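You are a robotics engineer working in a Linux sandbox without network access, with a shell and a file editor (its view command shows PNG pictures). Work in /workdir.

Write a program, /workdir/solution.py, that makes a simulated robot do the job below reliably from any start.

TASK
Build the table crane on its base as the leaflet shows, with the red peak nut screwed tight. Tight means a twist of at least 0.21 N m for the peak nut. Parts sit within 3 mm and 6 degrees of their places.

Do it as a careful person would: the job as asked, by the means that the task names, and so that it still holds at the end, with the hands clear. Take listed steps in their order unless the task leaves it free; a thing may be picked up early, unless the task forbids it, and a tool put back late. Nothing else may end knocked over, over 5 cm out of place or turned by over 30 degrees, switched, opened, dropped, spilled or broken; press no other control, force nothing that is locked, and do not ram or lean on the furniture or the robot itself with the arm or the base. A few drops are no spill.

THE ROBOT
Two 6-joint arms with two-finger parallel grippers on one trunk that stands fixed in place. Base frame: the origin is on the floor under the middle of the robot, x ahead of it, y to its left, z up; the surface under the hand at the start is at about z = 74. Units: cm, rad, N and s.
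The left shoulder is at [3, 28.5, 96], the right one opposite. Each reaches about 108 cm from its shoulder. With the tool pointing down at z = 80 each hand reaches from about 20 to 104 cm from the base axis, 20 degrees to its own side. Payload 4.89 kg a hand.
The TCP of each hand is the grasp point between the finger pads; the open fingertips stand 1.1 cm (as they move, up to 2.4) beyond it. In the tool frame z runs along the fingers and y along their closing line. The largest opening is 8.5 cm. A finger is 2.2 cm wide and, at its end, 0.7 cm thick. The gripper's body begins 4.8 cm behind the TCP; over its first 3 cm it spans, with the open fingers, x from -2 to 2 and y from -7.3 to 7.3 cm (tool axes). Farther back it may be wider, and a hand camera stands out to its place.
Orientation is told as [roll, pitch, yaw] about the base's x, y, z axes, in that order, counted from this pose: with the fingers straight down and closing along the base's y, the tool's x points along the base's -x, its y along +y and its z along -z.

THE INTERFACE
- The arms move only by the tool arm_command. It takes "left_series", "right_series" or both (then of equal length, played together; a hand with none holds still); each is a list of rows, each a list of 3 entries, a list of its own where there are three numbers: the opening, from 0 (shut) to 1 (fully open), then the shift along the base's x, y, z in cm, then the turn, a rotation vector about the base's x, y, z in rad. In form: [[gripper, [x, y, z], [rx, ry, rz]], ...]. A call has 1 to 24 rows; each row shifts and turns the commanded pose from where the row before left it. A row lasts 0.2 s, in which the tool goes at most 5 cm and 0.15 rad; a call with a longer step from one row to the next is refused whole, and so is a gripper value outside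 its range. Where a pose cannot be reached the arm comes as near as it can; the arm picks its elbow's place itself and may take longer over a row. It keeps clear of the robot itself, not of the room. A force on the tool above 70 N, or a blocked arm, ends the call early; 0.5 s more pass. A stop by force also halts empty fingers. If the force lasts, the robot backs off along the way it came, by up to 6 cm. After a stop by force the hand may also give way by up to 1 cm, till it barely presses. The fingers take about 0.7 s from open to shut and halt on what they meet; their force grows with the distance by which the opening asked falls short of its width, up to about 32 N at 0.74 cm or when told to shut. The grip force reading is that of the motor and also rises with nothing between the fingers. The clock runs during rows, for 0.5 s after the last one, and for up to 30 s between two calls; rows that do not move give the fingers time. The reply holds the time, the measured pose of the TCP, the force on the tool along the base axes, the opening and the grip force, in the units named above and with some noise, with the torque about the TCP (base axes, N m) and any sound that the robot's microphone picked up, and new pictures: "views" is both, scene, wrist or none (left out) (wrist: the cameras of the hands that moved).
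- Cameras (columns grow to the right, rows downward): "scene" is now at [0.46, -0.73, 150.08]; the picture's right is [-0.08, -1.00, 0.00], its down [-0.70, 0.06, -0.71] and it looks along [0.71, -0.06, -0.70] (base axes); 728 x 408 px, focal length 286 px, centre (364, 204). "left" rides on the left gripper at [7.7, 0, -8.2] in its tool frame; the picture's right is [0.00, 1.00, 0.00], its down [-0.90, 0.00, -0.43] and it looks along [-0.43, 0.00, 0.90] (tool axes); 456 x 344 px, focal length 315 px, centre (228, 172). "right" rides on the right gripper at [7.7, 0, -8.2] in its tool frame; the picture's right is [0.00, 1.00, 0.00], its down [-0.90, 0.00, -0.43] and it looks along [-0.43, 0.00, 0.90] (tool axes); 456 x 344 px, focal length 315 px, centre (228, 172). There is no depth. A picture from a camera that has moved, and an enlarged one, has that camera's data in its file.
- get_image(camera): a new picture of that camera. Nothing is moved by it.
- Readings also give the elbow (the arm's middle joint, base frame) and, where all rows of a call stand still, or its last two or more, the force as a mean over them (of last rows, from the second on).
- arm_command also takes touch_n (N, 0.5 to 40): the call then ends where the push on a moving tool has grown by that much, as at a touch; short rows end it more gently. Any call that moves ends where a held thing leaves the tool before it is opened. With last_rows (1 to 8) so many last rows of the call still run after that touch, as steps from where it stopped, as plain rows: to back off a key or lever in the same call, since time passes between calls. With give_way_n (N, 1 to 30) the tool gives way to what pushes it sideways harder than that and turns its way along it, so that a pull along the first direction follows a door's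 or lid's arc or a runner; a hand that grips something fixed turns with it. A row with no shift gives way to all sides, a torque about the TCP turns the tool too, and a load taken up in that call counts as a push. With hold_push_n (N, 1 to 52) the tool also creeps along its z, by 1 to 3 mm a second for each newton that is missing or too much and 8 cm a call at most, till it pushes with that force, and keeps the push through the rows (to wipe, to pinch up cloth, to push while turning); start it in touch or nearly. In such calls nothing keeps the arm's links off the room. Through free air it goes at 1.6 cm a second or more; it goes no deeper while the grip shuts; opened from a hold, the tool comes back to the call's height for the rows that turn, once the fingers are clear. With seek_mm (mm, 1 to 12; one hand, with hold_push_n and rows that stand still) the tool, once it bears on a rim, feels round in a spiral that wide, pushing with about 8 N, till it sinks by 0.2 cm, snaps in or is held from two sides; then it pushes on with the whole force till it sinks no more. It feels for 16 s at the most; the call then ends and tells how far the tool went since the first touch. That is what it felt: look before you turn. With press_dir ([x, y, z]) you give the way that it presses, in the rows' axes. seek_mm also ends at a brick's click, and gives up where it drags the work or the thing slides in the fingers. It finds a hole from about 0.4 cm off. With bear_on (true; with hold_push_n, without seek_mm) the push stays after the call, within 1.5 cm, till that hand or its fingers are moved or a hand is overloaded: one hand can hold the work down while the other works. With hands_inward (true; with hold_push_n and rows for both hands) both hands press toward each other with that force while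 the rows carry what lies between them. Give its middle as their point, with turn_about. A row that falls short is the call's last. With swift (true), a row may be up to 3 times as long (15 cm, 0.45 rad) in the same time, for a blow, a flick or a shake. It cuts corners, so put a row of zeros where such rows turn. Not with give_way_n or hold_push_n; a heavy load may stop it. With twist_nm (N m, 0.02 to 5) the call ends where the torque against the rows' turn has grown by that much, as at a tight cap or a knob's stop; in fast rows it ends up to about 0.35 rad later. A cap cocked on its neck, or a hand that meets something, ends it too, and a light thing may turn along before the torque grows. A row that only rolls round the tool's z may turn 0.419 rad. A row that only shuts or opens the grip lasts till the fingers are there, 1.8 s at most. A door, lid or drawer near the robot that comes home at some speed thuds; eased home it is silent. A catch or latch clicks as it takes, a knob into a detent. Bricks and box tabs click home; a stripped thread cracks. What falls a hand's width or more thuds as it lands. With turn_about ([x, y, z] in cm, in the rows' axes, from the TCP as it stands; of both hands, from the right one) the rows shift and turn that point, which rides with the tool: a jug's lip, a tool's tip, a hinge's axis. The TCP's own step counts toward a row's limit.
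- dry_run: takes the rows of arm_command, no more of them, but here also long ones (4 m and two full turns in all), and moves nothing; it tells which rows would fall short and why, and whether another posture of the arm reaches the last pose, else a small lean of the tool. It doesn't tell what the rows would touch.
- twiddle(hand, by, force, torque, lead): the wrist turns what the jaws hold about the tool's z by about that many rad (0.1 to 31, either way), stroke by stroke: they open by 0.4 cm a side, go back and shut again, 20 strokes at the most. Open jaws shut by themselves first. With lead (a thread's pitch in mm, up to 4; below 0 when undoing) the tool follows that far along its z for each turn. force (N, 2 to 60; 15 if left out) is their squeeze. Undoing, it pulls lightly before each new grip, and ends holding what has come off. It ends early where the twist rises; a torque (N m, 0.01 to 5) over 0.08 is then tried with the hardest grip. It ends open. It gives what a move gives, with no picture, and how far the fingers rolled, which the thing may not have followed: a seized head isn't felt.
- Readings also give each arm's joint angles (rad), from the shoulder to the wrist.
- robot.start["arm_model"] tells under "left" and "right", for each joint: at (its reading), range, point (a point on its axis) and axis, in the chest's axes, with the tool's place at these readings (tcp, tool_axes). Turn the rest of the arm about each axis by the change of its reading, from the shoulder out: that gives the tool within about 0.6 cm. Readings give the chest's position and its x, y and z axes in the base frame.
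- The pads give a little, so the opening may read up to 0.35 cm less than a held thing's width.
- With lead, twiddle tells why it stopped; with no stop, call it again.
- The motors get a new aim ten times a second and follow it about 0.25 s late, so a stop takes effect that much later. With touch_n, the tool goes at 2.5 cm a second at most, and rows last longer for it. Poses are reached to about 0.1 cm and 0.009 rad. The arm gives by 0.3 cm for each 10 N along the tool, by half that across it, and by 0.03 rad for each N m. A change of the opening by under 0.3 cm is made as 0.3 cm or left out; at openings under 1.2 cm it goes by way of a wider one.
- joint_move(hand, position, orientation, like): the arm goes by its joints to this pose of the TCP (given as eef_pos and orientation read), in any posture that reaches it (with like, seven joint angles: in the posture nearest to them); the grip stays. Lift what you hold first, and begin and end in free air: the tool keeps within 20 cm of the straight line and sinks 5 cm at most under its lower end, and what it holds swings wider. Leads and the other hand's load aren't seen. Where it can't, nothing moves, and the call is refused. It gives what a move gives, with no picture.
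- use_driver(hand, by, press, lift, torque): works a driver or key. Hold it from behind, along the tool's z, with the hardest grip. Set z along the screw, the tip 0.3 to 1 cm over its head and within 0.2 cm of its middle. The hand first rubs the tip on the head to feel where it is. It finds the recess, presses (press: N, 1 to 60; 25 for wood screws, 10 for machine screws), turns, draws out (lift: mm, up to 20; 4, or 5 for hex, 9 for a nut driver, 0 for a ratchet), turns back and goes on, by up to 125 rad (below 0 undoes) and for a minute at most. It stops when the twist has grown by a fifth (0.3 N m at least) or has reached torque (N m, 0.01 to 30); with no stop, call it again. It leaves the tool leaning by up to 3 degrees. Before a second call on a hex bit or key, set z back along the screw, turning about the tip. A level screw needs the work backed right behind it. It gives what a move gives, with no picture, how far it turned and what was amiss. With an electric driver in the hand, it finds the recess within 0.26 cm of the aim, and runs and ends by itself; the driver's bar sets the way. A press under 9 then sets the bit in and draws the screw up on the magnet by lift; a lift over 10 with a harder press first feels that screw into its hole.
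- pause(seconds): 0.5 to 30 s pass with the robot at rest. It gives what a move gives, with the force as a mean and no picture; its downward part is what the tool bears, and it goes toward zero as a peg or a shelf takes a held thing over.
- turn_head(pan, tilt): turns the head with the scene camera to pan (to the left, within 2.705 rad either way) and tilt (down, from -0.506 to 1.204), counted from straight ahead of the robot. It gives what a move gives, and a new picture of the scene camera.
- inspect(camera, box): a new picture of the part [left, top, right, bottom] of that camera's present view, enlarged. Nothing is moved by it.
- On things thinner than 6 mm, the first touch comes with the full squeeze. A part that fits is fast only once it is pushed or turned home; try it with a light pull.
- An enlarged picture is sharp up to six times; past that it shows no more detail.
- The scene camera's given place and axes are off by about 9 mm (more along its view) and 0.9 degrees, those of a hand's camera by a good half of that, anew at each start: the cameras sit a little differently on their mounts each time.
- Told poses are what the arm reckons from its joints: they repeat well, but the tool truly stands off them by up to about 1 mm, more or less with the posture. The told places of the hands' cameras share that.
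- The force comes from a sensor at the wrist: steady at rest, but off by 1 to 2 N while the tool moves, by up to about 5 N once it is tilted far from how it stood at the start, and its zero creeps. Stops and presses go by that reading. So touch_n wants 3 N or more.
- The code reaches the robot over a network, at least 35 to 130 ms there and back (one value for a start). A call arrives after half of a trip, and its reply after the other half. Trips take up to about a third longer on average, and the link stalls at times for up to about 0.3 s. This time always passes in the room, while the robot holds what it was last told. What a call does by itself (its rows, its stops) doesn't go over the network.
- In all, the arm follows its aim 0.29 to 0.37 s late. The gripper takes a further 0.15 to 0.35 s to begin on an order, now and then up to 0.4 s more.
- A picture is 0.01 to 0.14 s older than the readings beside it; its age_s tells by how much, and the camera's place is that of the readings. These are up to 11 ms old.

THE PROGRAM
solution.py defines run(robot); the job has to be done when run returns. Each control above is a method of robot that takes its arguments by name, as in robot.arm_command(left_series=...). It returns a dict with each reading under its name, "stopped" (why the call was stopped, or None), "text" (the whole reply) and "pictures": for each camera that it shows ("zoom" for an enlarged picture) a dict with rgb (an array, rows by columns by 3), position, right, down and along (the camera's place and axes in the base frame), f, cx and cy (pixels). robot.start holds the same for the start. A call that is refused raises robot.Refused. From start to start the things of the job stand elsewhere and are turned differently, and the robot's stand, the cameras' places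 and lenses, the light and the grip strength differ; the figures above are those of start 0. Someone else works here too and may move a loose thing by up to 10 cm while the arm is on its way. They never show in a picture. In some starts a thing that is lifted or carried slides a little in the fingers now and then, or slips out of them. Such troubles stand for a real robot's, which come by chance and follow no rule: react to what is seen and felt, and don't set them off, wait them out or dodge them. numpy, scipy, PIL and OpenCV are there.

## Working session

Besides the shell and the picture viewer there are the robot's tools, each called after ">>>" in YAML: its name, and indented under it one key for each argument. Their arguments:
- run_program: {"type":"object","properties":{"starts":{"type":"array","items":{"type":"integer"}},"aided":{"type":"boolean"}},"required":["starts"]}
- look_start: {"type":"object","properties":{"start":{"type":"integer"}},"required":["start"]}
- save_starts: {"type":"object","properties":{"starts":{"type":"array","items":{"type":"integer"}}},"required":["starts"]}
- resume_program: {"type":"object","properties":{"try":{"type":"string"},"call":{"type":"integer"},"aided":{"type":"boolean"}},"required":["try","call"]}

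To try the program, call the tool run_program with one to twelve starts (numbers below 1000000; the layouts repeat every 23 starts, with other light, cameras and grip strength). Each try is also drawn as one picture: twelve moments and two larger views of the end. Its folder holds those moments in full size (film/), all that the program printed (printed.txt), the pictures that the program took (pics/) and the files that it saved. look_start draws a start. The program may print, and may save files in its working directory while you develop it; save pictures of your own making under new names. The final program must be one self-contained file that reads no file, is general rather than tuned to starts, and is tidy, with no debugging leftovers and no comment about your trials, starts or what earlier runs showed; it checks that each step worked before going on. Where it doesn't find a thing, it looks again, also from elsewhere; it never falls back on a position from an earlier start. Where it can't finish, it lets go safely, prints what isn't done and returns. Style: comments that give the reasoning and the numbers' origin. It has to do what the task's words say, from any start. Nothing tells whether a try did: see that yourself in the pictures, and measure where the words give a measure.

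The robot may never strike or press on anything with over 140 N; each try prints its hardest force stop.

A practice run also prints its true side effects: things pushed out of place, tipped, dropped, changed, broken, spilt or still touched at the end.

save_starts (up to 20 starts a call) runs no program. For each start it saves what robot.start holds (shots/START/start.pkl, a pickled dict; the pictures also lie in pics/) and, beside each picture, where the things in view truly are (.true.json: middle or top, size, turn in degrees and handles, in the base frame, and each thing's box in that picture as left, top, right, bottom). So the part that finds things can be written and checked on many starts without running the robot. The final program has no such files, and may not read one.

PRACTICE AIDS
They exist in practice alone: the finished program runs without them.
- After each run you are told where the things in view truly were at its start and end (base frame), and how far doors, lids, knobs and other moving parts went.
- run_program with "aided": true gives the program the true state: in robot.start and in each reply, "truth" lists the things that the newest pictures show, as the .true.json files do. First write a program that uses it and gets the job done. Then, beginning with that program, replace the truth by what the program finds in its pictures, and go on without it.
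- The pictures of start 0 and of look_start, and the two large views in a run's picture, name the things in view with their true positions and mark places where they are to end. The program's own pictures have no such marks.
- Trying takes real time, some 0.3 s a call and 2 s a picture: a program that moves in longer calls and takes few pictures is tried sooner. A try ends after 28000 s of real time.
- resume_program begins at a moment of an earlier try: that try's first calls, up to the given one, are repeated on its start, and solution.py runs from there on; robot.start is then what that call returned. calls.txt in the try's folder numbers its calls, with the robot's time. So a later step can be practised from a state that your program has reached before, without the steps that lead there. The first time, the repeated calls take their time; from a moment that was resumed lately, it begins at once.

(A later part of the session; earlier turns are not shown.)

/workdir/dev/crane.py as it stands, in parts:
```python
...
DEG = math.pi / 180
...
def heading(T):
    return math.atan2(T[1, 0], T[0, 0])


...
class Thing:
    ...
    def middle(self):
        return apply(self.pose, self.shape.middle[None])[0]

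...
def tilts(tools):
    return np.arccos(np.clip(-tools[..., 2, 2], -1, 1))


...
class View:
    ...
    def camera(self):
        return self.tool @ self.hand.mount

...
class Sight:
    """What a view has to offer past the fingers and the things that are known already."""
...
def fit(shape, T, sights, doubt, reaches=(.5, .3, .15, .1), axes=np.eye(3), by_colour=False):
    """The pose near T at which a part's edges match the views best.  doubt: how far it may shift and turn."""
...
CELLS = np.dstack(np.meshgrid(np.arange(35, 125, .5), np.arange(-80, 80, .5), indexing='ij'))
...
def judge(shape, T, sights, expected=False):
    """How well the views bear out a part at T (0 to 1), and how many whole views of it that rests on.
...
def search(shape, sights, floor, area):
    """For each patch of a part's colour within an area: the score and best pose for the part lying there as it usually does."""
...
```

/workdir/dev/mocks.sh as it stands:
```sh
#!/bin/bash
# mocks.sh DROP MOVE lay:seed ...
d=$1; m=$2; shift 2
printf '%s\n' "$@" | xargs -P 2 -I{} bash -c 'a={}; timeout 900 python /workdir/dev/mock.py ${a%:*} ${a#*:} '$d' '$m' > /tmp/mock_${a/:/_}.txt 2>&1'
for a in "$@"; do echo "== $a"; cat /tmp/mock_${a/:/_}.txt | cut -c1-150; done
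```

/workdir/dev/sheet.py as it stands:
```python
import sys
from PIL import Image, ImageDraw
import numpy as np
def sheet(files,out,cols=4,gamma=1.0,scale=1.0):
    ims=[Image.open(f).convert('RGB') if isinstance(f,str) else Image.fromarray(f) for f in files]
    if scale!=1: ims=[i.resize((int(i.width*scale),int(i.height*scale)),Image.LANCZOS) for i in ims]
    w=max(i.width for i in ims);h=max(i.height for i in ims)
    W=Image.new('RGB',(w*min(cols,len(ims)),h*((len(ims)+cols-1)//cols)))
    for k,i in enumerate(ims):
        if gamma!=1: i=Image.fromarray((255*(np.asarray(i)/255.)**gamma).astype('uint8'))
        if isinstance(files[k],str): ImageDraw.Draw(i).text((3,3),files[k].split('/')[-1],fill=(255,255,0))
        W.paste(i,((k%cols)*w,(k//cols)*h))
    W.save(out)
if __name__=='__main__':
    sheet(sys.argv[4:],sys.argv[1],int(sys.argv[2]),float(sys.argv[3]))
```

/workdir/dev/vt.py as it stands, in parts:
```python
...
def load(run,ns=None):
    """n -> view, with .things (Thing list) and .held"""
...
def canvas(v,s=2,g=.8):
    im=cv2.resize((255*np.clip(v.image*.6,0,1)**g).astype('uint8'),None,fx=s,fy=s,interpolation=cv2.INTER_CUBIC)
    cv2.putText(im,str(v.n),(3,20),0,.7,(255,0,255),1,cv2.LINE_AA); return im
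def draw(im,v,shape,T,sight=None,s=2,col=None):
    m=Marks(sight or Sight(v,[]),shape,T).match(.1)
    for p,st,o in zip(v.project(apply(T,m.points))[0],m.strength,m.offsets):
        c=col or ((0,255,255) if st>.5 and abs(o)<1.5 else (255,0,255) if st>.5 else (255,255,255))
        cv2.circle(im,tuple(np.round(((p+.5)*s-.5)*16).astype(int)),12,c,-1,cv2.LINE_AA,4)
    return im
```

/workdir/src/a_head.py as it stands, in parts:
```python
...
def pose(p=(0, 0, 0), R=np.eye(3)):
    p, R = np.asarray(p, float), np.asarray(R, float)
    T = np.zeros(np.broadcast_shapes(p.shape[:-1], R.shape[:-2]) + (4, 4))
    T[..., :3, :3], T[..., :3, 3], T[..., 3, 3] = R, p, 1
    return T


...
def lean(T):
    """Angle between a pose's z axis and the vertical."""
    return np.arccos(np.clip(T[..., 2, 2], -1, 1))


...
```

>>> run_program:
  starts: [17,23,33,42,27,41,26]
  aided: true

```text
start 17: the program ran to its end; ended at 68 s after 35 calls; force stops 0; side effects: none; picture: runs/021_start17/film.png
truly, at the start (base frame, cm): crane base middle [69.5, -9.5, 75.9], turned 0.0 degrees; ballast slab middle [75.3, 26.0, 74.8], turned -75.0 degrees; ballast slab middle [64.1, 26.1, 74.8], turned -161.0 degrees; ballast slab middle [89.2, 24.5, 74.8], turned -118.0 degrees; ballast slab middle [94.7, 11.8, 74.8], turned 161.0 degrees; mast section middle [74.3, -34.7, 77.3], turned 163.0 degrees; mast section middle [77.1, -45.8, 77.3], turned 8.0 degrees; mast section middle [70.5, -43.0, 77.3], turned -95.0 degrees; slewing deck middle [64.0, -30.0, 76.7], turned -139.0 degrees; crane jib middle [94.1, -12.4, 75.1], turned -90.0 degrees; crane cab middle [84.2, -14.4, 75.5], turned 5.0 degrees; counterweight middle [75.1, 1.9, 75.5], turned 27.0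 degrees; counterweight middle [73.4, 8.2, 75.5], turned -170.0 degrees; crane winch middle [69.2, 6.4, 75.5], turned -114.0 degrees; hook block middle [92.0, -41.1, 74.9], turned 3.0 degrees; peak nut middle [76.0, -26.3, 75.3], turned 38.0 degrees
truly, at the end (base frame, cm): crane base middle [69.5, -9.5, 75.9], turned 0.0 degrees; ballast slab middle [64.1, 26.1, 74.8], turned -161.0 degrees; ballast slab middle [89.2, 24.5, 74.8], turned -118.0 degrees; ballast slab middle [94.7, 11.8, 74.8], turned 161.0 degrees; mast section middle [74.3, -34.7, 77.3], turned 163.0 degrees; mast section middle [77.1, -45.8, 77.3], turned 8.0 degrees; mast section middle [70.5, -43.0, 77.3], turned -95.0 degrees; slewing deck middle [64.0, -30.0, 76.7], turned -139.0 degrees; crane jib middle [94.1, -12.4, 75.1], turned -90.0 degrees; crane cab middle [84.2, -14.4, 75.5], turned 5.0 degrees; counterweight middle [75.1, 1.9, 75.5], turned 27.0 degrees; counterweight middle [73.4, 8.2, 75.5], turned -170.0 degrees; crane winch middle [69.2, 6.4, 75.5], turned -114.0 degrees; peak nut middle [76.0, -26.3, 75.3], turned 38.0 degrees; table crane leaflet middle [109.6, -27.1, 87.3], turned -86.0 degrees
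Traceback (most recent call last):
  File "/workdir/dev/harness.py", line 32, in run
    try: (main or C.run)(r)
         ~~~~~~~~~~~~~~~^^^
  File "/workdir/dev/crane.py", line 2645, in run
    builder.build()
    ~~~~~~~~~~~~~^^
  File "/workdir/dev/crane.py", line 2263, in build
    elif self.work():
         ~~~~~~~~~^^
  File "/workdir/dev/harness.py", line 28, in bwork
    pickle.dump((r.n,snap.take(b)),sf); sf.flush()
                     ~~~~~~~~~^^^
  File "/workdir/dev/snap.py", line 7, in take
    hands=[dict({k:getattr(h,k) for k in('mount','offset','opening','white','grip','width','origin','tool','gap','force')},holds=ix(h.holds)) for h in b.hands],
                   ~~~~~~~^^^^^
AttributeError: 'Hand' object has no attribute 'force'

calls 35 t 68.3 cpu 28 real 127 MB 382

start 23: the program ran to its end; ended at 72 s after 35 calls; force stops 0; side effects: none; picture: runs/021_start23/film.png
truly, at the start (base frame, cm): crane base middle [71.7, -7.0, 75.9], turned -32.0 degrees; ballast slab middle [76.1, 21.4, 74.8], turned -87.0 degrees; ballast slab middle [91.1, 38.9, 74.8], turned -142.0 degrees; ballast slab middle [84.6, 10.0, 74.8], turned 160.0 degrees; ballast slab middle [79.3, 35.0, 74.8], turned -56.0 degrees; mast section middle [63.5, -26.7, 77.3], turned 41.0 degrees; mast section middle [72.3, -49.2, 77.3], turned 93.0 degrees; mast section middle [72.2, -37.6, 77.3], turned 93.0 degrees; slewing deck middle [93.6, -32.5, 76.7], turned 175.0 degrees; crane jib middle [95.3, -7.3, 75.1], turned -91.0 degrees; crane cab middle [85.0, -43.3, 75.5], turned -146.0 degrees; counterweight middle [68.9, 37.3, 75.5], turned 163.0 degrees; counterweight middle [66.9, 9.3, 75.5], turned -44.0 degrees; crane winch middle [62.9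, 19.5, 75.5], turned -180.0 degrees; hook block middle [87.4, -20.0, 74.9], turned -170.0 degrees; peak nut middle [81.5, -23.5, 75.3], turned 10.0 degrees
truly, at the end (base frame, cm): crane base middle [71.7, -7.0, 75.9], turned -32.0 degrees; ballast slab middle [76.1, 21.4, 74.8], turned -87.0 degrees; ballast slab middle [84.6, 10.0, 74.8], turned 160.0 degrees; mast section middle [63.5, -26.7, 77.3], turned 41.0 degrees; mast section middle [72.3, -49.2, 77.3], turned 93.0 degrees; mast section middle [72.2, -37.6, 77.3], turned 93.0 degrees; slewing deck middle [93.6, -32.5, 76.7], turned 175.0 degrees; crane jib middle [95.3, -7.3, 75.1], turned -91.0 degrees; crane cab middle [85.0, -43.3, 75.5], turned -146.0 degrees; counterweight middle [66.9, 9.3, 75.5], turned -44.0 degrees; crane winch middle [62.9, 19.5, 75.5], turned -180.0 degrees; hook block middle [87.4, -20.0, 74.9], turned -170.0 degrees; peak nut middle [81.5, -23.5, 75.3], turned 10.0 degrees; table crane leaflet middle [113.8, -9.6, 87.3], turned -97.0 degrees
Traceback (most recent call last):
  File "/workdir/dev/harness.py", line 32, in run
    try: (main or C.run)(r)
         ~~~~~~~~~~~~~~~^^^
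  File "/workdir/dev/crane.py", line 2645, in run
    builder.build()
    ~~~~~~~~~~~~~^^
  File "/workdir/dev/crane.py", line 2263, in build
    elif self.work():
         ~~~~~~~~~^^
  File "/workdir/dev/harness.py", line 28, in bwork
    pickle.dump((r.n,snap.take(b)),sf); sf.flush()
                     ~~~~~~~~~^^^
  File "/workdir/dev/snap.py", line 7, in take
    hands=[dict({k:getattr(h,k) for k in('mount','offset','opening','white','grip','width','origin','tool','gap','force')},holds=ix(h.holds)) for h in b.hands],
                   ~~~~~~~^^^^^
AttributeError: 'Hand' object has no attribute 'force'

calls 35 t 71.5 cpu 30 real 143 MB 381

start 33: the program ran to its end; ended at 141 s after 69 calls; force stops 0; side effects: none; picture: runs/021_start33/film.png
truly, at the start (base frame, cm): crane base middle [89.0, 5.7, 75.9], turned -175.0 degrees; ballast slab middle [68.8, 2.0, 74.8], turned -20.0 degrees; ballast slab middle [79.6, 45.7, 74.8], turned -168.0 degrees; ballast slab middle [98.3, 21.5, 74.8], turned -91.0 degrees; ballast slab middle [80.0, 26.1, 74.8], turned -175.0 degrees; mast section middle [81.0, -39.5, 77.3], turned 15.0 degrees; mast section middle [77.0, -17.0, 77.3], turned 172.0 degrees; mast section middle [70.9, -9.4, 77.3], turned 136.0 degrees; slewing deck middle [73.5, -28.9, 76.7], turned 156.0 degrees; crane jib middle [101.5, -20.8, 75.1], turned 92.0 degrees; crane cab middle [86.5, -32.2, 75.5], turned -143.0 degrees; counterweight middle [71.3, 35.9, 75.5], turned -174.0 degrees; counterweight middle [72.6, 10.0, 75.5], turned -102.0 degrees; crane winch middle [94.0, 27.9, 75.5], turned 11.0 degrees; hook block middle [87.3, -10.0, 74.9], turned -167.0 degrees; peak nut middle [92.9, -11.6, 75.3],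 turned -1.0 degrees
truly, at the end (base frame, cm): crane base middle [89.0, 5.7, 75.9], turned -175.0 degrees; ballast slab middle [68.8, 2.0, 74.8], turned -20.0 degrees; ballast slab middle [98.3, 21.5, 74.8], turned -91.0 degrees; ballast slab middle [80.0, 26.1, 74.8], turned -175.0 degrees; mast section middle [81.0, -39.5, 77.3], turned 15.0 degrees; mast section middle [77.0, -17.0, 77.3], turned 172.0 degrees; mast section middle [70.9, -9.4, 77.3], turned 136.0 degrees; slewing deck middle [73.5, -28.9, 76.7], turned 156.0 degrees; crane jib middle [101.5, -20.8, 75.1], turned 92.0 degrees; crane cab middle [86.5, -32.2, 75.5], turned -143.0 degrees; counterweight middle [72.6, 10.0, 75.5], turned -102.0 degrees; crane winch middle [94.0, 27.9, 75.5], turned 11.0 degrees; hook block middle [87.3, -10.0, 74.9], turned -167.0 degrees; peak nut middle [92.9, -11.6, 75.3], turned -1.0 degrees; table crane leaflet middle [119.4, 7.0, 87.3], turned -92.0 degrees
35 71s Step 0: the hands see the base at different places.
Traceback (most recent call last):
  File "/workdir/dev/harness.py", line 32, in run
    try: (main or C.run)(r)
         ~~~~~~~~~~~~~~~^^^
  File "/workdir/dev/crane.py", line 2645, in run
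    builder.build()
    ~~~~~~~~~~~~~^^
  File "/workdir/dev/crane.py", line 2263, in build
    elif self.work():
         ~~~~~~~~~^^
  File "/workdir/dev/harness.py", line 28, in bwork
    pickle.dump((r.n,snap.take(b)),sf); sf.flush()
                     ~~~~~~~~~^^^
  File "/workdir/dev/snap.py", line 7, in take
    hands=[dict({k:getattr(h,k) for k in('mount','offset','opening','white','grip','width','origin','tool','gap','force')},holds=ix(h.holds)) for h in b.hands],
                   ~~~~~~~^^^^^
AttributeError: 'Hand' object has no attribute 'force'

calls 69 t 140.6 cpu 44 real 223 MB 383

start 42: the program ran to its end; ended at 69 s after 35 calls; force stops 0; side effects: none; picture: runs/021_start42/film.png
truly, at the start (base frame, cm): crane base middle [78.2, -4.3, 75.9], turned -92.0 degrees; ballast slab middle [66.5, 40.5, 74.8], turned -144.0 degrees; ballast slab middle [78.7, 18.2, 74.8], turned 141.0 degrees; ballast slab middle [78.2, 39.3, 74.8], turned -1.0 degrees; ballast slab middle [90.4, 21.7, 74.8], turned 99.0 degrees; mast section middle [61.8, -19.2, 77.3], turned 85.0 degrees; mast section middle [72.5, -37.3, 77.3], turned -174.0 degrees; mast section middle [64.0, -27.5, 77.3], turned 85.0 degrees; slewing deck middle [74.9, -18.6, 76.7], turned -76.0 degrees; crane jib middle [93.9, -12.2, 75.1], turned -90.0 degrees; crane cab middle [61.0, -1.1, 75.5], turned 36.0 degrees; counterweight middle [94.2, 33.0, 75.5], turned 64.0 degrees; counterweight middle [63.1, 31.8, 75.5], turned 49.0 degrees; crane winch middle [78.8, 29.2, 75.5], turned 142.0 degrees; hook block middle [62.0, -8.9, 74.9], turned 11.0 degrees; peak nut middle [87.4, -21.5, 75.3], turned 143.0 degrees
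truly, at the end (base frame, cm): crane base middle [78.2, -4.3, 75.9], turned -92.0 degrees; ballast slab middle [78.7, 18.2, 74.8], turned 141.0 degrees; mast section middle [61.8, -19.2, 77.3], turned 85.0 degrees; mast section middle [72.5, -37.3, 77.3], turned -174.0 degrees; mast section middle [64.0, -27.5, 77.3], turned 85.0 degrees; slewing deck middle [74.9, -18.6, 76.7], turned -76.0 degrees; crane jib middle [93.9, -12.2, 75.1], turned -90.0 degrees; crane cab middle [61.0, -1.1, 75.5], turned 36.0 degrees; hook block middle [62.0, -8.9, 74.9], turned 11.0 degrees; peak nut middle [87.4, -21.5, 75.3], turned 143.0 degrees; table crane leaflet middle [114.4, 2.3, 87.3], turned -91.0 degrees
Traceback (most recent call last):
  File "/workdir/dev/harness.py", line 32, in run
    try: (main or C.run)(r)
         ~~~~~~~~~~~~~~~^^^
  File "/workdir/dev/crane.py", line 2645, in run
    builder.build()
    ~~~~~~~~~~~~~^^
  File "/workdir/dev/crane.py", line 2263, in build
    elif self.work():
         ~~~~~~~~~^^
  File "/workdir/dev/harness.py", line 28, in bwork
    pickle.dump((r.n,snap.take(b)),sf); sf.flush()
                     ~~~~~~~~~^^^
  File "/workdir/dev/snap.py", line 7, in take
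    hands=[dict({k:getattr(h,k) for k in('mount','offset','opening','white','grip','width','origin','tool','gap','force')},holds=ix(h.holds)) for h in b.hands],
                   ~~~~~~~^^^^^
AttributeError: 'Hand' object has no attribute 'force'

calls 35 t 69.0 cpu 29 real 139 MB 386

start 27: the program ran to its end; ended at 74 s after 35 calls; force stops 0; side effects: none; picture: runs/021_start27/film.png
truly, at the start (base frame, cm): crane base middle [77.2, -6.7, 75.9], turned -28.0 degrees; ballast slab middle [71.7, 21.5, 74.8], turned -111.0 degrees; ballast slab middle [67.5, 37.4, 74.8], turned 25.0 degrees; ballast slab middle [83.1, 15.2, 74.8], turned -163.0 degrees; ballast slab middle [80.1, 32.9, 74.8], turned 172.0 degrees; mast section middle [62.4, -5.4, 77.3], turned -78.0 degrees; mast section middle [61.8, -18.6, 77.3], turned -110.0 degrees; mast section middle [66.3, -37.7, 77.3], turned 123.0 degrees; slewing deck middle [76.2, -26.0, 76.7], turned 167.0 degrees; crane jib middle [94.6, 0.8, 75.1], turned -103.0 degrees; crane cab middle [89.8, -19.5, 75.5], turned -75.0 degrees; counterweight middle [75.9, 7.5, 75.5], turned -18.0 degrees; counterweight middle [72.0, 9.6, 75.5], turned 44.0 degrees; crane winch middle [61.9, 11.6, 75.5], turned 21.0 degrees; hook block middle [67.5, -20.7, 74.9], turned -1.0 degrees; peak nut middle [84.2, -39.1, 75.3], turned -174.0 degrees
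truly, at the end (base frame, cm): crane base middle [77.2, -6.7, 75.9], turned -28.0 degrees; ballast slab middle [71.7, 21.5, 74.8], turned -111.0 degrees; ballast slab middle [83.1, 15.2, 74.8], turned -163.0 degrees; mast section middle [62.4, -5.4, 77.3], turned -78.0 degrees; mast section middle [61.8, -18.6, 77.3], turned -110.0 degrees; mast section middle [66.3, -37.7, 77.3], turned 123.0 degrees; slewing deck middle [76.2, -26.0, 76.7], turned 167.0 degrees; crane jib middle [94.6, 0.8, 75.1], turned -103.0 degrees; crane cab middle [89.8, -19.5, 75.5], turned -75.0 degrees; counterweight middle [75.9, 7.5, 75.5], turned -18.0 degrees; counterweight middle [72.0, 9.6, 75.5], turned 44.0 degrees; crane winch middle [61.9, 11.6, 75.5], turned 21.0 degrees; hook block middle [67.5, -20.7, 74.9], turned -1.0 degrees; peak nut middle [84.2, -39.1, 75.3], turned -174.0 degrees; table crane leaflet middle [114.7, -11.6, 87.3], turned -88.0 degrees
Traceback (most recent call last):
  File "/workdir/dev/harness.py", line 32, in run
    try: (main or C.run)(r)
         ~~~~~~~~~~~~~~~^^^
  File "/workdir/dev/crane.py", line 2645, in run
    builder.build()
    ~~~~~~~~~~~~~^^
  File "/workdir/dev/crane.py", line 2263, in build
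    elif self.work():
         ~~~~~~~~~^^
  File "/workdir/dev/harness.py", line 28, in bwork
    pickle.dump((r.n,snap.take(b)),sf); sf.flush()
                     ~~~~~~~~~^^^
  File "/workdir/dev/snap.py", line 7, in take
    hands=[dict({k:getattr(h,k) for k in('mount','offset','opening','white','grip','width','origin','tool','gap','force')},holds=ix(h.holds)) for h in b.hands],
                   ~~~~~~~^^^^^
AttributeError: 'Hand' object has no attribute 'force'

calls 35 t 73.7 cpu 28 real 132 MB 382

start 41: the program ran to its end; ended at 70 s after 35 calls; force stops 0; side effects: none; picture: runs/021_start41/film.png
truly, at the start (base frame, cm): crane base middle [80.2, -12.9, 75.9], turned -85.0 degrees; ballast slab middle [65.3, 2.4, 74.8], turned -55.0 degrees; ballast slab middle [74.3, 21.9, 74.8], turned 22.0 degrees; ballast slab middle [75.6, 3.9, 74.8], turned 13.0 degrees; ballast slab middle [93.5, 22.6, 74.8], turned -2.0 degrees; mast section middle [94.9, -41.5, 77.3], turned 22.0 degrees; mast section middle [63.4, -19.5, 77.3], turned 161.0 degrees; mast section middle [65.7, -29.0, 77.3], turned 167.0 degrees; slewing deck middle [63.5, -8.0, 76.7], turned 131.0 degrees; crane jib middle [91.3, -14.9, 75.1], turned -90.0 degrees; crane cab middle [84.0, -31.0, 75.5], turned 61.0 degrees; counterweight middle [100.0, -1.9, 75.5], turned 170.0 degrees; counterweight middle [66.3, 15.4, 75.5], turned 119.0 degrees; crane winch middle [86.9, 6.0, 75.5], turned -5.0 degrees; hook block middle [99.4, -16.9, 74.9], turned -169.0 degrees; peak nut middle [69.2, -34.6, 75.3], turned 180.0 degrees
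truly, at the end (base frame, cm): crane base middle [80.2, -12.9, 75.9], turned -85.0 degrees; ballast slab middle [65.3, 2.4, 74.8], turned -55.0 degrees; ballast slab middle [75.6, 3.9, 74.8], turned 13.0 degrees; ballast slab middle [93.5, 22.6, 74.8], turned -2.0 degrees; mast section middle [94.9, -41.5, 77.3], turned 22.0 degrees; mast section middle [63.4, -19.5, 77.3], turned 161.0 degrees; mast section middle [65.7, -29.0, 77.3], turned 167.0 degrees; slewing deck middle [63.5, -8.0, 76.7], turned 131.0 degrees; crane jib middle [91.3, -14.9, 75.1], turned -90.0 degrees; crane cab middle [84.0, -31.0, 75.5], turned 61.0 degrees; counterweight middle [100.0, -1.9, 75.5], turned 170.0 degrees; counterweight middle [66.3, 15.4, 75.5], turned 119.0 degrees; crane winch middle [86.9, 6.0, 75.5], turned -5.0 degrees; hook block middle [99.4, -16.9, 74.9], turned -169.0 degrees; peak nut middle [69.2, -34.6, 75.3], turned 180.0 degrees; table crane leaflet middle [113.0, -16.3, 87.3], turned -91.0 degrees
Traceback (most recent call last):
  File "/workdir/dev/harness.py", line 32, in run
    try: (main or C.run)(r)
         ~~~~~~~~~~~~~~~^^^
  File "/workdir/dev/crane.py", line 2645, in run
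    builder.build()
    ~~~~~~~~~~~~~^^
  File "/workdir/dev/crane.py", line 2263, in build
    elif self.work():
         ~~~~~~~~~^^
  File "/workdir/dev/harness.py", line 28, in bwork
    pickle.dump((r.n,snap.take(b)),sf); sf.flush()
                     ~~~~~~~~~^^^
  File "/workdir/dev/snap.py", line 7, in take
    hands=[dict({k:getattr(h,k) for k in('mount','offset','opening','white','grip','width','origin','tool','gap','force')},holds=ix(h.holds)) for h in b.hands],
                   ~~~~~~~^^^^^
AttributeError: 'Hand' object has no attribute 'force'

calls 35 t 69.4 cpu 27 real 136 MB 383

start 26: the program ran to its end; ended at 69 s after 35 calls; force stops 0; side effects: none; picture: runs/021_start26/film.png
truly, at the start (base frame, cm): crane base middle [82.6, -3.9, 75.9], turned -83.0 degrees; ballast slab middle [64.8, 30.0, 74.8], turned -73.0 degrees; ballast slab middle [65.0, 21.8, 74.8], turned -86.0 degrees; ballast slab middle [80.0, 27.5, 74.8], turned 68.0 degrees; ballast slab middle [74.1, 12.3, 74.8], turned 173.0 degrees; mast section middle [84.1, -40.3, 77.3], turned -36.0 degrees; mast section middle [93.5, -19.0, 77.3], turned 95.0 degrees; mast section middle [74.4, -39.4, 77.3], turned -142.0 degrees; slewing deck middle [71.1, -24.3, 76.7], turned 141.0 degrees; crane jib middle [98.3, 10.4, 75.1], turned 91.0 degrees; crane cab middle [85.9, -19.1, 75.5], turned 130.0 degrees; counterweight middle [94.9, 32.9, 75.5], turned 131.0 degrees; counterweight middle [83.0, 12.6, 75.5], turned -44.0 degrees; crane winch middle [89.4, 28.1, 75.5], turned 40.0 degrees; hook block middle [68.0, 2.3, 74.9], turned -2.0 degrees; peak nut middle [66.7, -36.6, 75.3], turned 25.0 degrees
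truly, at the end (base frame, cm): crane base middle [82.6, -3.9, 75.9], turned -83.0 degrees; ballast slab middle [74.1, 12.3, 74.8], turned 173.0 degrees; mast section middle [84.1, -40.3, 77.3], turned -36.0 degrees; mast section middle [93.5, -19.0, 77.3], turned 95.0 degrees; mast section middle [74.4, -39.4, 77.3], turned -142.0 degrees; slewing deck middle [71.1, -24.3, 76.7], turned 141.0 degrees; crane jib middle [98.3, 10.4, 75.1], turned 91.0 degrees; crane cab middle [85.9, -19.1, 75.5], turned 130.0 degrees; counterweight middle [94.9, 32.9, 75.5], turned 131.0 degrees; counterweight middle [83.0, 12.6, 75.5], turned -44.0 degrees; crane winch middle [89.4, 28.1, 75.5], turned 40.0 degrees; hook block middle [68.0, 2.3, 74.9], turned -2.0 degrees; peak nut middle [66.7, -36.6, 75.3], turned 25.0 degrees; table crane leaflet middle [114.4, 3.1, 87.3], turned -90.0 degrees
Traceback (most recent call last):
  File "/workdir/dev/harness.py", line 32, in run
    try: (main or C.run)(r)
         ~~~~~~~~~~~~~~~^^^
  File "/workdir/dev/crane.py", line 2645, in run
    builder.build()
    ~~~~~~~~~~~~~^^
  File "/workdir/dev/crane.py", line 2263, in build
    elif self.work():
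         ~~~~~~~~~^^
  File "/workdir/dev/harness.py", line 28, in bwork
    pickle.dump((r.n,snap.take(b)),sf); sf.flush()
                     ~~~~~~~~~^^^
  File "/workdir/dev/snap.py", line 7, in take
    hands=[dict({k:getattr(h,k) for k in('mount','offset','opening','white','grip','width','origin','tool','gap','force')},holds=ix(h.holds)) for h in b.hands],
                   ~~~~~~~^^^^^
AttributeError: 'Hand' object has no attribute 'force'

calls 35 t 68.5 cpu 28 real 143 MB 387
```

```bash
cd /workdir && sed -i "s/,'gap','force')/,'gap')/" dev/snap.py; grep -n force dev/snap.py; cut -c1-170 runs/021_start33/notes.txt; grep -h calibrated runs/021_start{17,23,26,27,41,42}/notes.txt | cut -c1-170; (time dev/mocks.sh 0 0 3:1 10:2) 2>&1 | tail -30
```

```text
 18    24   37 found base 0.81 [90.04 5.88 74.63] 1.63 True
 26    43   76 calibrated right [0.04 -0.30 0.38 0.01 -0.01 -0.01 -1.10 -0.13 -0.13 0.00] [0.91 0.87 0.84 0.86]
 35    71  115 calibrated left [-0.30 -0.25 -0.05 -0.00 -0.00 0.01 -1.18 -0.21 0.72 -0.00] [0.89 0.88 0.55 0.88]
 35    71  115 !! Step 0: the hands see the base at different places.
 52    95  148 found base 0.81 [88.96 5.44 74.60] 0.73 True
 60   114  178 calibrated right [-0.15 -0.02 0.01 -0.00 0.01 -0.01 -0.01 0.30 -0.09 0.01] [0.90 0.88 0.85 0.86]
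 69   141  214 calibrated left [-0.12 0.01 0.72 0.01 0.01 -0.02 0.00 0.19 0.03 0.02] [0.91 0.88 0.92 0.89]
 69   141  215 found mast 0.90 [81.02 -39.52 76.97] 0.62 True
 69   141  215 found mast 0.88 [70.84 -9.39 76.97] 0.53 True
 69   141  216 found mast 0.85 [77.01 -17.00 76.97] 0.46 True
 69   141  217 found jib 0.86 [101.54 -22.25 74.77] 0.58 True
 69   141  217 found deck 0.79 [73.12 -29.63 75.57] 0.38 True
 69   141  218 found slab 0.88 [79.46 45.94 74.77] 0.59 True
 69   141  218 found slab 0.86 [80.06 26.12 74.77] 0.56 True
 69   141  219 found slab 0.90 [98.18 21.65 74.77] 0.54 True
 69   141  219 found slab 0.92 [68.72 2.04 74.77] 2.51 True
 69   141  220 found cab 0.85 [86.46 -32.11 75.47] 0.20 True
 69   141  220 found winch 0.78 [93.97 28.07 75.27] 0.30 True
 69   141  221 found nut 0.87 [92.43 -11.56 75.32] 100.91 True
 69   141  222 found hook 0.93 [87.81 -11.69 75.16] 79.58 True
 69   141  222 found counterweight 0.89 [72.49 10.05 75.47] 0.56 True
 69   141  222 found counterweight 0.83 [71.17 35.93 75.47] 0.33 True
 69   141  223 found stand 0.88 [89.50 -26.74 76.62] 0.36 True
 69   141  223 CRASH
 26    42   77 calibrated right [-0.43 0.22 -0.55 -0.01 -0.01 0.00 0.64 -1.18 0.10 -0.01] [0.88 0.87 0.84 0.87]
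 35    68  118 calibrated left [0.17 0.01 -0.80 -0.00 0.01 -0.01 0.68 -1.18 0.12 -0.00] [0.87 0.79 0.81 0.85]
 26    44   73 calibrated right [-0.28 0.04 0.10 0.00 -0.01 0.00 -0.06 -0.75 0.00 -0.01] [0.84 0.84 0.85 0.85]
 35    72  119 calibrated left [0.19 -0.06 -0.58 -0.00 0.01 0.00 0.00 -0.88 -0.05 -0.00] [0.83 0.77 0.83 0.85]
 26    42   73 calibrated right [-0.13 0.14 -0.15 0.02 -0.00 0.00 -0.69 -0.28 -0.07 -0.00] [0.86 0.84 0.85 0.80]
 35    68  123 calibrated left [-0.07 -0.10 0.48 -0.01 0.00 0.00 -0.65 -0.31 -0.10 -0.01] [0.81 0.78 0.89 0.78]
 26    46   82 calibrated right [-0.26 0.23 0.26 0.00 -0.01 0.00 0.08 -0.57 0.05 -0.00] [0.83 0.81 0.84 0.85]
 35    74  123 calibrated left [-0.29 0.40 -0.20 0.00 -0.00 -0.01 0.13 -0.59 0.04 -0.00] [0.82 0.76 0.84 0.84]
 26    42   70 calibrated right [-0.49 -0.30 -0.52 -0.00 0.01 -0.00 -0.14 -0.20 0.05 0.00] [0.86 0.82 0.84 0.77]
 35    69  113 calibrated left [0.08 -0.19 -0.61 0.00 0.00 -0.01 -0.20 -0.19 -0.03 0.00] [0.90 0.78 0.87 0.77]
 26    43   72 calibrated right [0.49 0.30 -0.22 -0.01 -0.01 0.01 0.68 0.21 -0.07 -0.00] [0.82 0.81 0.85 0.76]
 35    69  117 calibrated left [-0.08 0.40 0.27 0.00 -0.00 0.00 0.64 0.18 -0.04 0.00] [0.87 0.82 0.83 0.82]
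== 3:1
325 711s The crane is built and its nut is tight.
calls 326 t 715.4500000000168 cpu 118 real 117 MB 391
MOCK 3 1 built 15 rolled 37.5
== 10:2
357 762s The crane is built and its nut is tight.
calls 358 t 766.2500000000173 cpu 127 real 127 MB 388
MOCK 10 2 built 15 rolled 37.5

real	2m9.531s
user	4m7.138s
sys	0m1.123s
```

```bash
cd /workdir && cat x.sh; cat dev/xlib.py | head -60; cat dev/err.py | head -50; cat dev/vt.py | head -40; ls runs/021_start33/pics | head -40; grep -h calibrated runs/0{17,19,20}_*/notes.txt | cut -c1-170
```

```text
#!/bin/bash
# runs a scratch script from stdin with the dev helpers
cat > /workdir/dev/scratch_$$.py; cd /workdir/dev; python scratch_$$.py "$@"; rm scratch_$$.py
import numpy as np, pickle, time, os
from scipy.spatial.transform import Rotation as Rot
from PIL import Image
R0=np.diag([-1.,1,-1])
def ori2R(o): return Rot.from_euler('xyz',o).as_matrix()@R0
def down(yaw,tilt=0.):
    return Rot.from_euler('z',yaw).as_matrix()@Rot.from_euler('y',tilt).as_matrix()@R0
class X:
    def __init__(s,robot):
        s.r=robot; s.st=dict(robot.start); s.log=[]; s.g={'left':1.,'right':1.}
    def call(s,name,**k):
        t=time.time()
        r=getattr(s.r,name)(**k)
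        s.st.update({a:b for a,b in r.items()})
        s.dt=time.time()-t
        return r
    def pose(s,h): return np.array(s.st[h+'_eef_pos']),ori2R(s.st[h+'_orientation'])
    def move(s,h,p,R=None,g=None,step=4.5,rstep=.14,settle=0,**k):
        p0,Ra=s.pose(h)
        if R is None: R=Ra
        if g is not None: s.g[h]=g
        d=np.array(p)-p0; rv=Rot.from_matrix(R@Ra.T).as_rotvec()
        n=int(max(1,np.ceil(np.linalg.norm(d)/step),np.ceil(np.linalg.norm(rv)/rstep)))
        rows=[[s.g[h],list(d/n),list(rv/n)]]*n+[[s.g[h],[0,0,0],[0,0,0]]]*settle
        while rows:
            r=s.call('arm_command',**{h+'_series':rows[:24]},**k); rows=rows[24:]
            if r['stopped']: print('STOP',r['stopped']); break
        p1,R1=s.pose(h)
        print('move',h,np.round(p,2),'err',np.round(p1-p,2),np.round(Rot.from_matrix(R1@R.T).as_rotvec(),3),'t',r['t'],'real %.1f'%s.dt)
        return r
    def pic(s,h,name,box=None):
        r=s.call('inspect',camera=h,box=[float(b) for b in box]) if box is not None else s.call('get_image',camera=h)
        P=dict(r['pictures']['zoom' if box is not None else h])
        P['name']=name; P['hand']=h; P['truth']=r.get('truth')
        if h!='scene': P['tcp']=s.st[h+'_eef_pos']; P['ori']=s.st[h+'_orientation']; P['q']=s.st[h+'_joint angles']
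        s.log.append(P); Image.fromarray(P['rgb']).save(name+'.png')
        return P
    def save(s): pickle.dump(s.log,open('log.pkl','wb'))
def proj(P,X):
    d=np.asarray(X)-P['position']; z=d@P['along']
    return np.stack([P['cx']+P['f']*(d@P['right'])/z,P['cy']+P['f']*(d@P['down'])/z],-1)
CAMP=np.array([7.65,0,-8.15]); CAMA=np.array([-0.4289,0,0.9033])
def lookat(x,h,T,yaw,tilt,dist,name,half):
    R=down(yaw,tilt)
    p=np.array(T)-R@(CAMP+dist*CAMA)
    p0,Ra=x.pose(h)
    # keep the wrist turn short of its ends by going through the nominal yaw
    y0=np.arctan2(-Ra[0,1],Ra[1,1])
    if abs(y0-yaw)>2.5: x.move(h,p0+[0,0,2],down((y0+yaw)/2))
    x.move(h,p,R,settle=1)
    w=min(228,half/dist*314.6*456/344); hh=w*344/456
    return x.pic(h,name,[228-w,172-hh,228+w,172+hh])
"""Development only: believed against true positions of the held part and the part below, in the tool's level frame."""
from vt import *
NAMES=dict(slab='ballast slab',mast='mast section',deck='slewing deck',jib='crane jib',cab='crane cab',winch='crane winch',hook='hook block',nut='peak nut',counterweight='counterweight',base='crane base')
def cen(t):
    c=np.vstack([c for c,_ in t.shape.pieces]); m=(c.min(0)+c.max(0))/2
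    return apply(t.pose,m[None])[0]
def true(v,t):
    c=[x for x in v.truth if x['name']==NAMES[t.shape.name]]
    return min(c,key=lambda x:length(x['centre']-cen(t))) if c else None
if __name__=='__main__':
  for run in sys.argv[1].split(','):
    V=load(run); print(run)
    for n,v in V.items():
        if v.held is not None and v.held.shape.name in sys.argv[2:] and v.tag in('ease_in','sag'):
            y=v.tool[:3,1]; A=np.array([unit(np.cross(y,UP)),y,UP]); x=true(v,v.held)
            out=[n,v.held.shape.name,'tilt %.0f'%(tilts(v.tool)/DEG),'true-believed',(A@(x['centre']-cen(v.held))).round(2),x['tilt']]
            for t in v.things:
                if t.shape.name in('deck','jib') and true(v,t): out+=[t.shape.name,(A@(true(v,t)['centre']-cen(t))).round(2),true(v,t)['tilt']]
            print(*out)
"""Development only: views from recorded runs."""
import sys; sys.path.insert(0,'/workdir/dev')
from crane import *
import crane,rec,truth,pickle,time,copy
from sheet import sheet
np.set_printoptions(precision=3,suppress=True,linewidth=200)
K=make_kit()
class FH: pass
def load(run,ns=None):
    """n -> view, with .things (Thing list) and .held"""
    L=rec.load(run); S=L[0][2]; H={}
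    for side in('left','right'): H[side]=Hand(type('R',(),{'start':S}),side)
    V={};n=0
    for i,(name,k,r,tag) in enumerate(L[1:]):
        if name=='note': note=k; continue
        n+=1
        if name=='get_image' and (ns is None or n in ns):
            _,side,tool,gap,things,mount,table=note; h=copy.copy(H[side]); h.tool,h.gap,h.mount=tool,gap,mount
            v=View(h,tool,gap).expose(r['pictures'][side]['rgb']); H[side].white=h.white; v.tag=tag; v.n=n; v.table=table; v.rgb=r['pictures'][side]['rgb']
            v.things=[Thing(K[a],b) for a,b,c in things]; v.held=next((t for t,x in zip(v.things,things) if x[2]),None); v.truth=r.get('truth'); V[n]=v
    return V
def canvas(v,s=2,g=.8):
    im=cv2.resize((255*np.clip(v.image*.6,0,1)**g).astype('uint8'),None,fx=s,fy=s,interpolation=cv2.INTER_CUBIC)
    cv2.putText(im,str(v.n),(3,20),0,.7,(255,0,255),1,cv2.LINE_AA); return im
def draw(im,v,shape,T,sight=None,s=2,col=None):
    m=Marks(sight or Sight(v,[]),shape,T).match(.1)
    for p,st,o in zip(v.project(apply(T,m.points))[0],m.strength,m.offsets):
        c=col or ((0,255,255) if st>.5 and abs(o)<1.5 else (255,0,255) if st>.5 else (255,255,255))
        cv2.circle(im,tuple(np.round(((p+.5)*s-.5)*16).astype(int)),12,c,-1,cv2.LINE_AA,4)
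    return im
000_left.json
000_left.png
000_right.json
000_right.png
000_scene.json
000_scene.png
004_left.json
004_left.png
006_left.json
006_left.png
008_left.json
008_left.png
011_left.json
011_left.png
015_right.json
015_right.png
017_right.json
017_right.png
019_right.json
019_right.png
022_right.json
022_right.png
024_right.json
024_right.png
027_right.json
027_right.png
030_right.json
030_right.png
033_right.json
033_right.png
037_left.json
037_left.png
040_left.json
040_left.png
043_left.json
043_left.png
046_left.json
046_left.png
049_left.json
049_left.png
 26    44   86 calibrated right [1.04 0.40 -0.11 -0.00 0.00 0.01 0.64 1.01 0.04 -0.01] [0.85 0.81 0.82 0.72]
 35    75  141 calibrated left [0.21 -0.03 -1.09 0.01 -0.01 0.00 0.60 1.02 0.12 -0.01] [0.81 0.83 0.85 0.75]
 26    47   87 calibrated right [0.28 -0.06 0.29 0.01 0.00 0.01 -0.74 0.26 0.13 -0.01] [0.91 0.88 0.89 0.86]
 35    76  133 calibrated left [0.47 0.10 0.40 -0.01 0.01 -0.01 -0.76 0.22 -0.03 0.01] [0.91 0.86 0.90 0.89]
 26    44   81 calibrated right [0.05 -0.11 -0.56 -0.00 -0.01 -0.00 0.04 -0.37 0.12 -0.00] [0.85 0.85 0.88 0.85]
 35    73  132 calibrated left [-0.04 0.42 -0.00 -0.01 -0.00 -0.00 0.05 -0.38 0.03 0.00] [0.84 0.75 0.84 0.86]
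 26    46   85 calibrated right [0.28 0.23 0.10 0.00 0.00 0.00 0.04 0.36 -0.01 0.00] [0.89 0.85 0.88 0.77]
 35    74  134 calibrated left [-0.41 0.06 -0.53 -0.00 0.00 -0.00 -0.04 0.39 -0.04 0.01] [0.87 0.87 0.86 0.85]
 26    42   76 calibrated right [-0.20 0.24 -1.05 -0.00 -0.01 0.00 0.54 -0.08 0.04 -0.01] [0.82 0.85 0.85 0.79]
 35    68  117 calibrated left [0.14 -0.29 0.27 -0.00 -0.01 0.00 0.49 0.00 0.02 -0.00] [0.87 0.80 0.87 0.83]
 26    46   81 calibrated right [-0.45 -0.20 0.88 -0.01 -0.01 0.01 -0.14 -1.22 -0.06 0.01] [0.85 0.85 0.83 0.81]
 35    72  119 calibrated left [0.55 0.27 0.96 -0.00 0.00 -0.00 -0.17 -1.15 -0.06 0.02] [0.90 0.88 0.84 0.87]
 26    41   67 calibrated right [0.31 -0.13 -0.02 -0.00 0.00 -0.00 -0.26 0.70 0.08 0.01] [0.85 0.82 0.85 0.79]
 35    68  111 calibrated left [-0.38 0.16 -0.16 -0.00 0.00 -0.00 -0.26 0.59 -0.09 0.01] [0.81 0.75 0.85 0.79]
 26    44   73 calibrated right [0.29 0.66 -1.58 0.00 -0.00 0.01 0.65 0.20 0.09 -0.01] [0.88 0.91 0.87 0.88]
 35    69  113 calibrated left [-0.06 -0.59 -0.69 -0.01 -0.00 -0.00 0.72 0.21 0.04 0.00] [0.88 0.84 0.85 0.89]
 26    43   72 calibrated right [-0.19 -0.27 -0.51 0.00 -0.00 0.01 -0.35 -0.43 0.06 -0.01] [0.85 0.83 0.84 0.83]
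 35    70  118 calibrated left [-0.10 0.03 0.33 -0.00 0.00 -0.00 -0.25 -0.47 0.06 -0.01] [0.87 0.84 0.88 0.83]
 26    43   73 calibrated right [0.43 0.35 0.07 -0.00 0.00 -0.00 0.53 0.63 -0.03 0.00] [0.83 0.87 0.71 0.84]
 35    69  123 calibrated left [0.45 0.04 0.34 -0.00 0.00 0.01 0.50 0.62 0.03 -0.00] [0.81 0.83 0.77 0.85]
```

```bash
cd /workdir && cat dev/sheet.py; ./x.sh <<'EOF'
from vt import *
V=load('021_start33')
print([(n,v.tag,v.hand.side) for n,v in V.items()])
ims=[]
for n in [n for n in V if 26<n<=35]:
    v=V[n]; b=[t for t in v.things if t.shape.name=='base'][0]
    near=np.linalg.norm(CELLS-b.middle[:2],axis=2)<9
    s=Sight(v,[])
    R=list(search(b.shape,[s],b.pose[2,3],near)); sc,T=max(R,key=first)
    T2=fit(b.shape,T,[s],[1,1,1,.02,.02,.1])
    print(n,sc,T[:3,3],heading(T)/DEG,'->',judge(b.shape,T2,[s]),T2[:3,3],lean(T2)/DEG, tilts(v.tool)/DEG, v.camera[:3,3])
    ims.append(draw(canvas(v),v,b.shape,T2))
cv2.imwrite('/workdir/pics/o.png',np.vstack([np.hstack(ims[:2]),np.hstack(ims[2:4])])[...,::-1])
EOF
```

```text
import sys
from PIL import Image, ImageDraw
import numpy as np
def sheet(files,out,cols=4,gamma=1.0,scale=1.0):
    ims=[Image.open(f).convert('RGB') if isinstance(f,str) else Image.fromarray(f) for f in files]
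    if scale!=1: ims=[i.resize((int(i.width*scale),int(i.height*scale)),Image.LANCZOS) for i in ims]
    w=max(i.width for i in ims);h=max(i.height for i in ims)
    W=Image.new('RGB',(w*min(cols,len(ims)),h*((len(ims)+cols-1)//cols)))
    for k,i in enumerate(ims):
        if gamma!=1: i=Image.fromarray((255*(np.asarray(i)/255.)**gamma).astype('uint8'))
        if isinstance(files[k],str): ImageDraw.Draw(i).text((3,3),files[k].split('/')[-1],fill=(255,255,0))
        W.paste(i,((k%cols)*w,(k//cols)*h))
    W.save(out)
if __name__=='__main__':
    sheet(sys.argv[4:],sys.argv[1],int(sys.argv[2]),float(sys.argv[3]))
[(3, 'survey', 'left'), (5, 'survey', 'left'), (7, 'survey', 'left'), (9, 'survey', 'left'), (12, 'survey', 'right'), (14, 'survey', 'right'), (16, 'survey', 'right'), (18, 'survey', 'right'), (20, 'look_at', 'right'), (22, 'look_at', 'right'), (24, 'look_at', 'right'), (26, 'look_at', 'right'), (29, 'look_at', 'left'), (31, 'look_at', 'left'), (33, 'look_at', 'left'), (35, 'look_at', 'left'), (37, 'survey', 'left'), (39, 'survey', 'left'), (41, 'survey', 'left'), (43, 'survey', 'left'), (46, 'survey', 'right'), (48, 'survey', 'right'), (50, 'survey', 'right'), (52, 'survey', 'right'), (54, 'look_at', 'right'), (56, 'look_at', 'right'), (58, 'look_at', 'right'), (60, 'look_at', 'right'), (63, 'look_at', 'left'), (65, 'look_at', 'left'), (67, 'look_at', 'left'), (69, 'look_at', 'left')]
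29 0.6929125765884945 [89.463  5.96  74.152] -174.11881249486487 -> (0.9018674756894122, np.float64(0.99999999999304)) [89.158  5.994 74.791] 0.9056157636350943 0.17188733853702887 [ 79.697   8.57  102.643]
31 0.636437501339958 [89.382  5.401 74.173] -174.41411953003941 -> (0.8816077029753057, np.float64(0.9999999999927309)) [89.226  5.355 74.792] 0.5368114776952976 15.02722920444502 [86.759 10.123 98.011]
33 0.5571569225189779 [89.751  6.204 74.075] -174.31752810959523 -> (0.5612760673161034, np.float64(0.9999999999932289)) [89.728  6.198 74.103] 0.8033432959245446 29.93551660887424 [71.669  8.259 89.872]
35 0.6847669437388297 [88.707  6.205 74.161] -174.79539846908725 -> (0.8829970448433105, np.float64(0.9936453291809809)) [88.612  6.037 74.722] 0.35312551296298544 14.783918950268795 [86.735  3.96  98.318]
```

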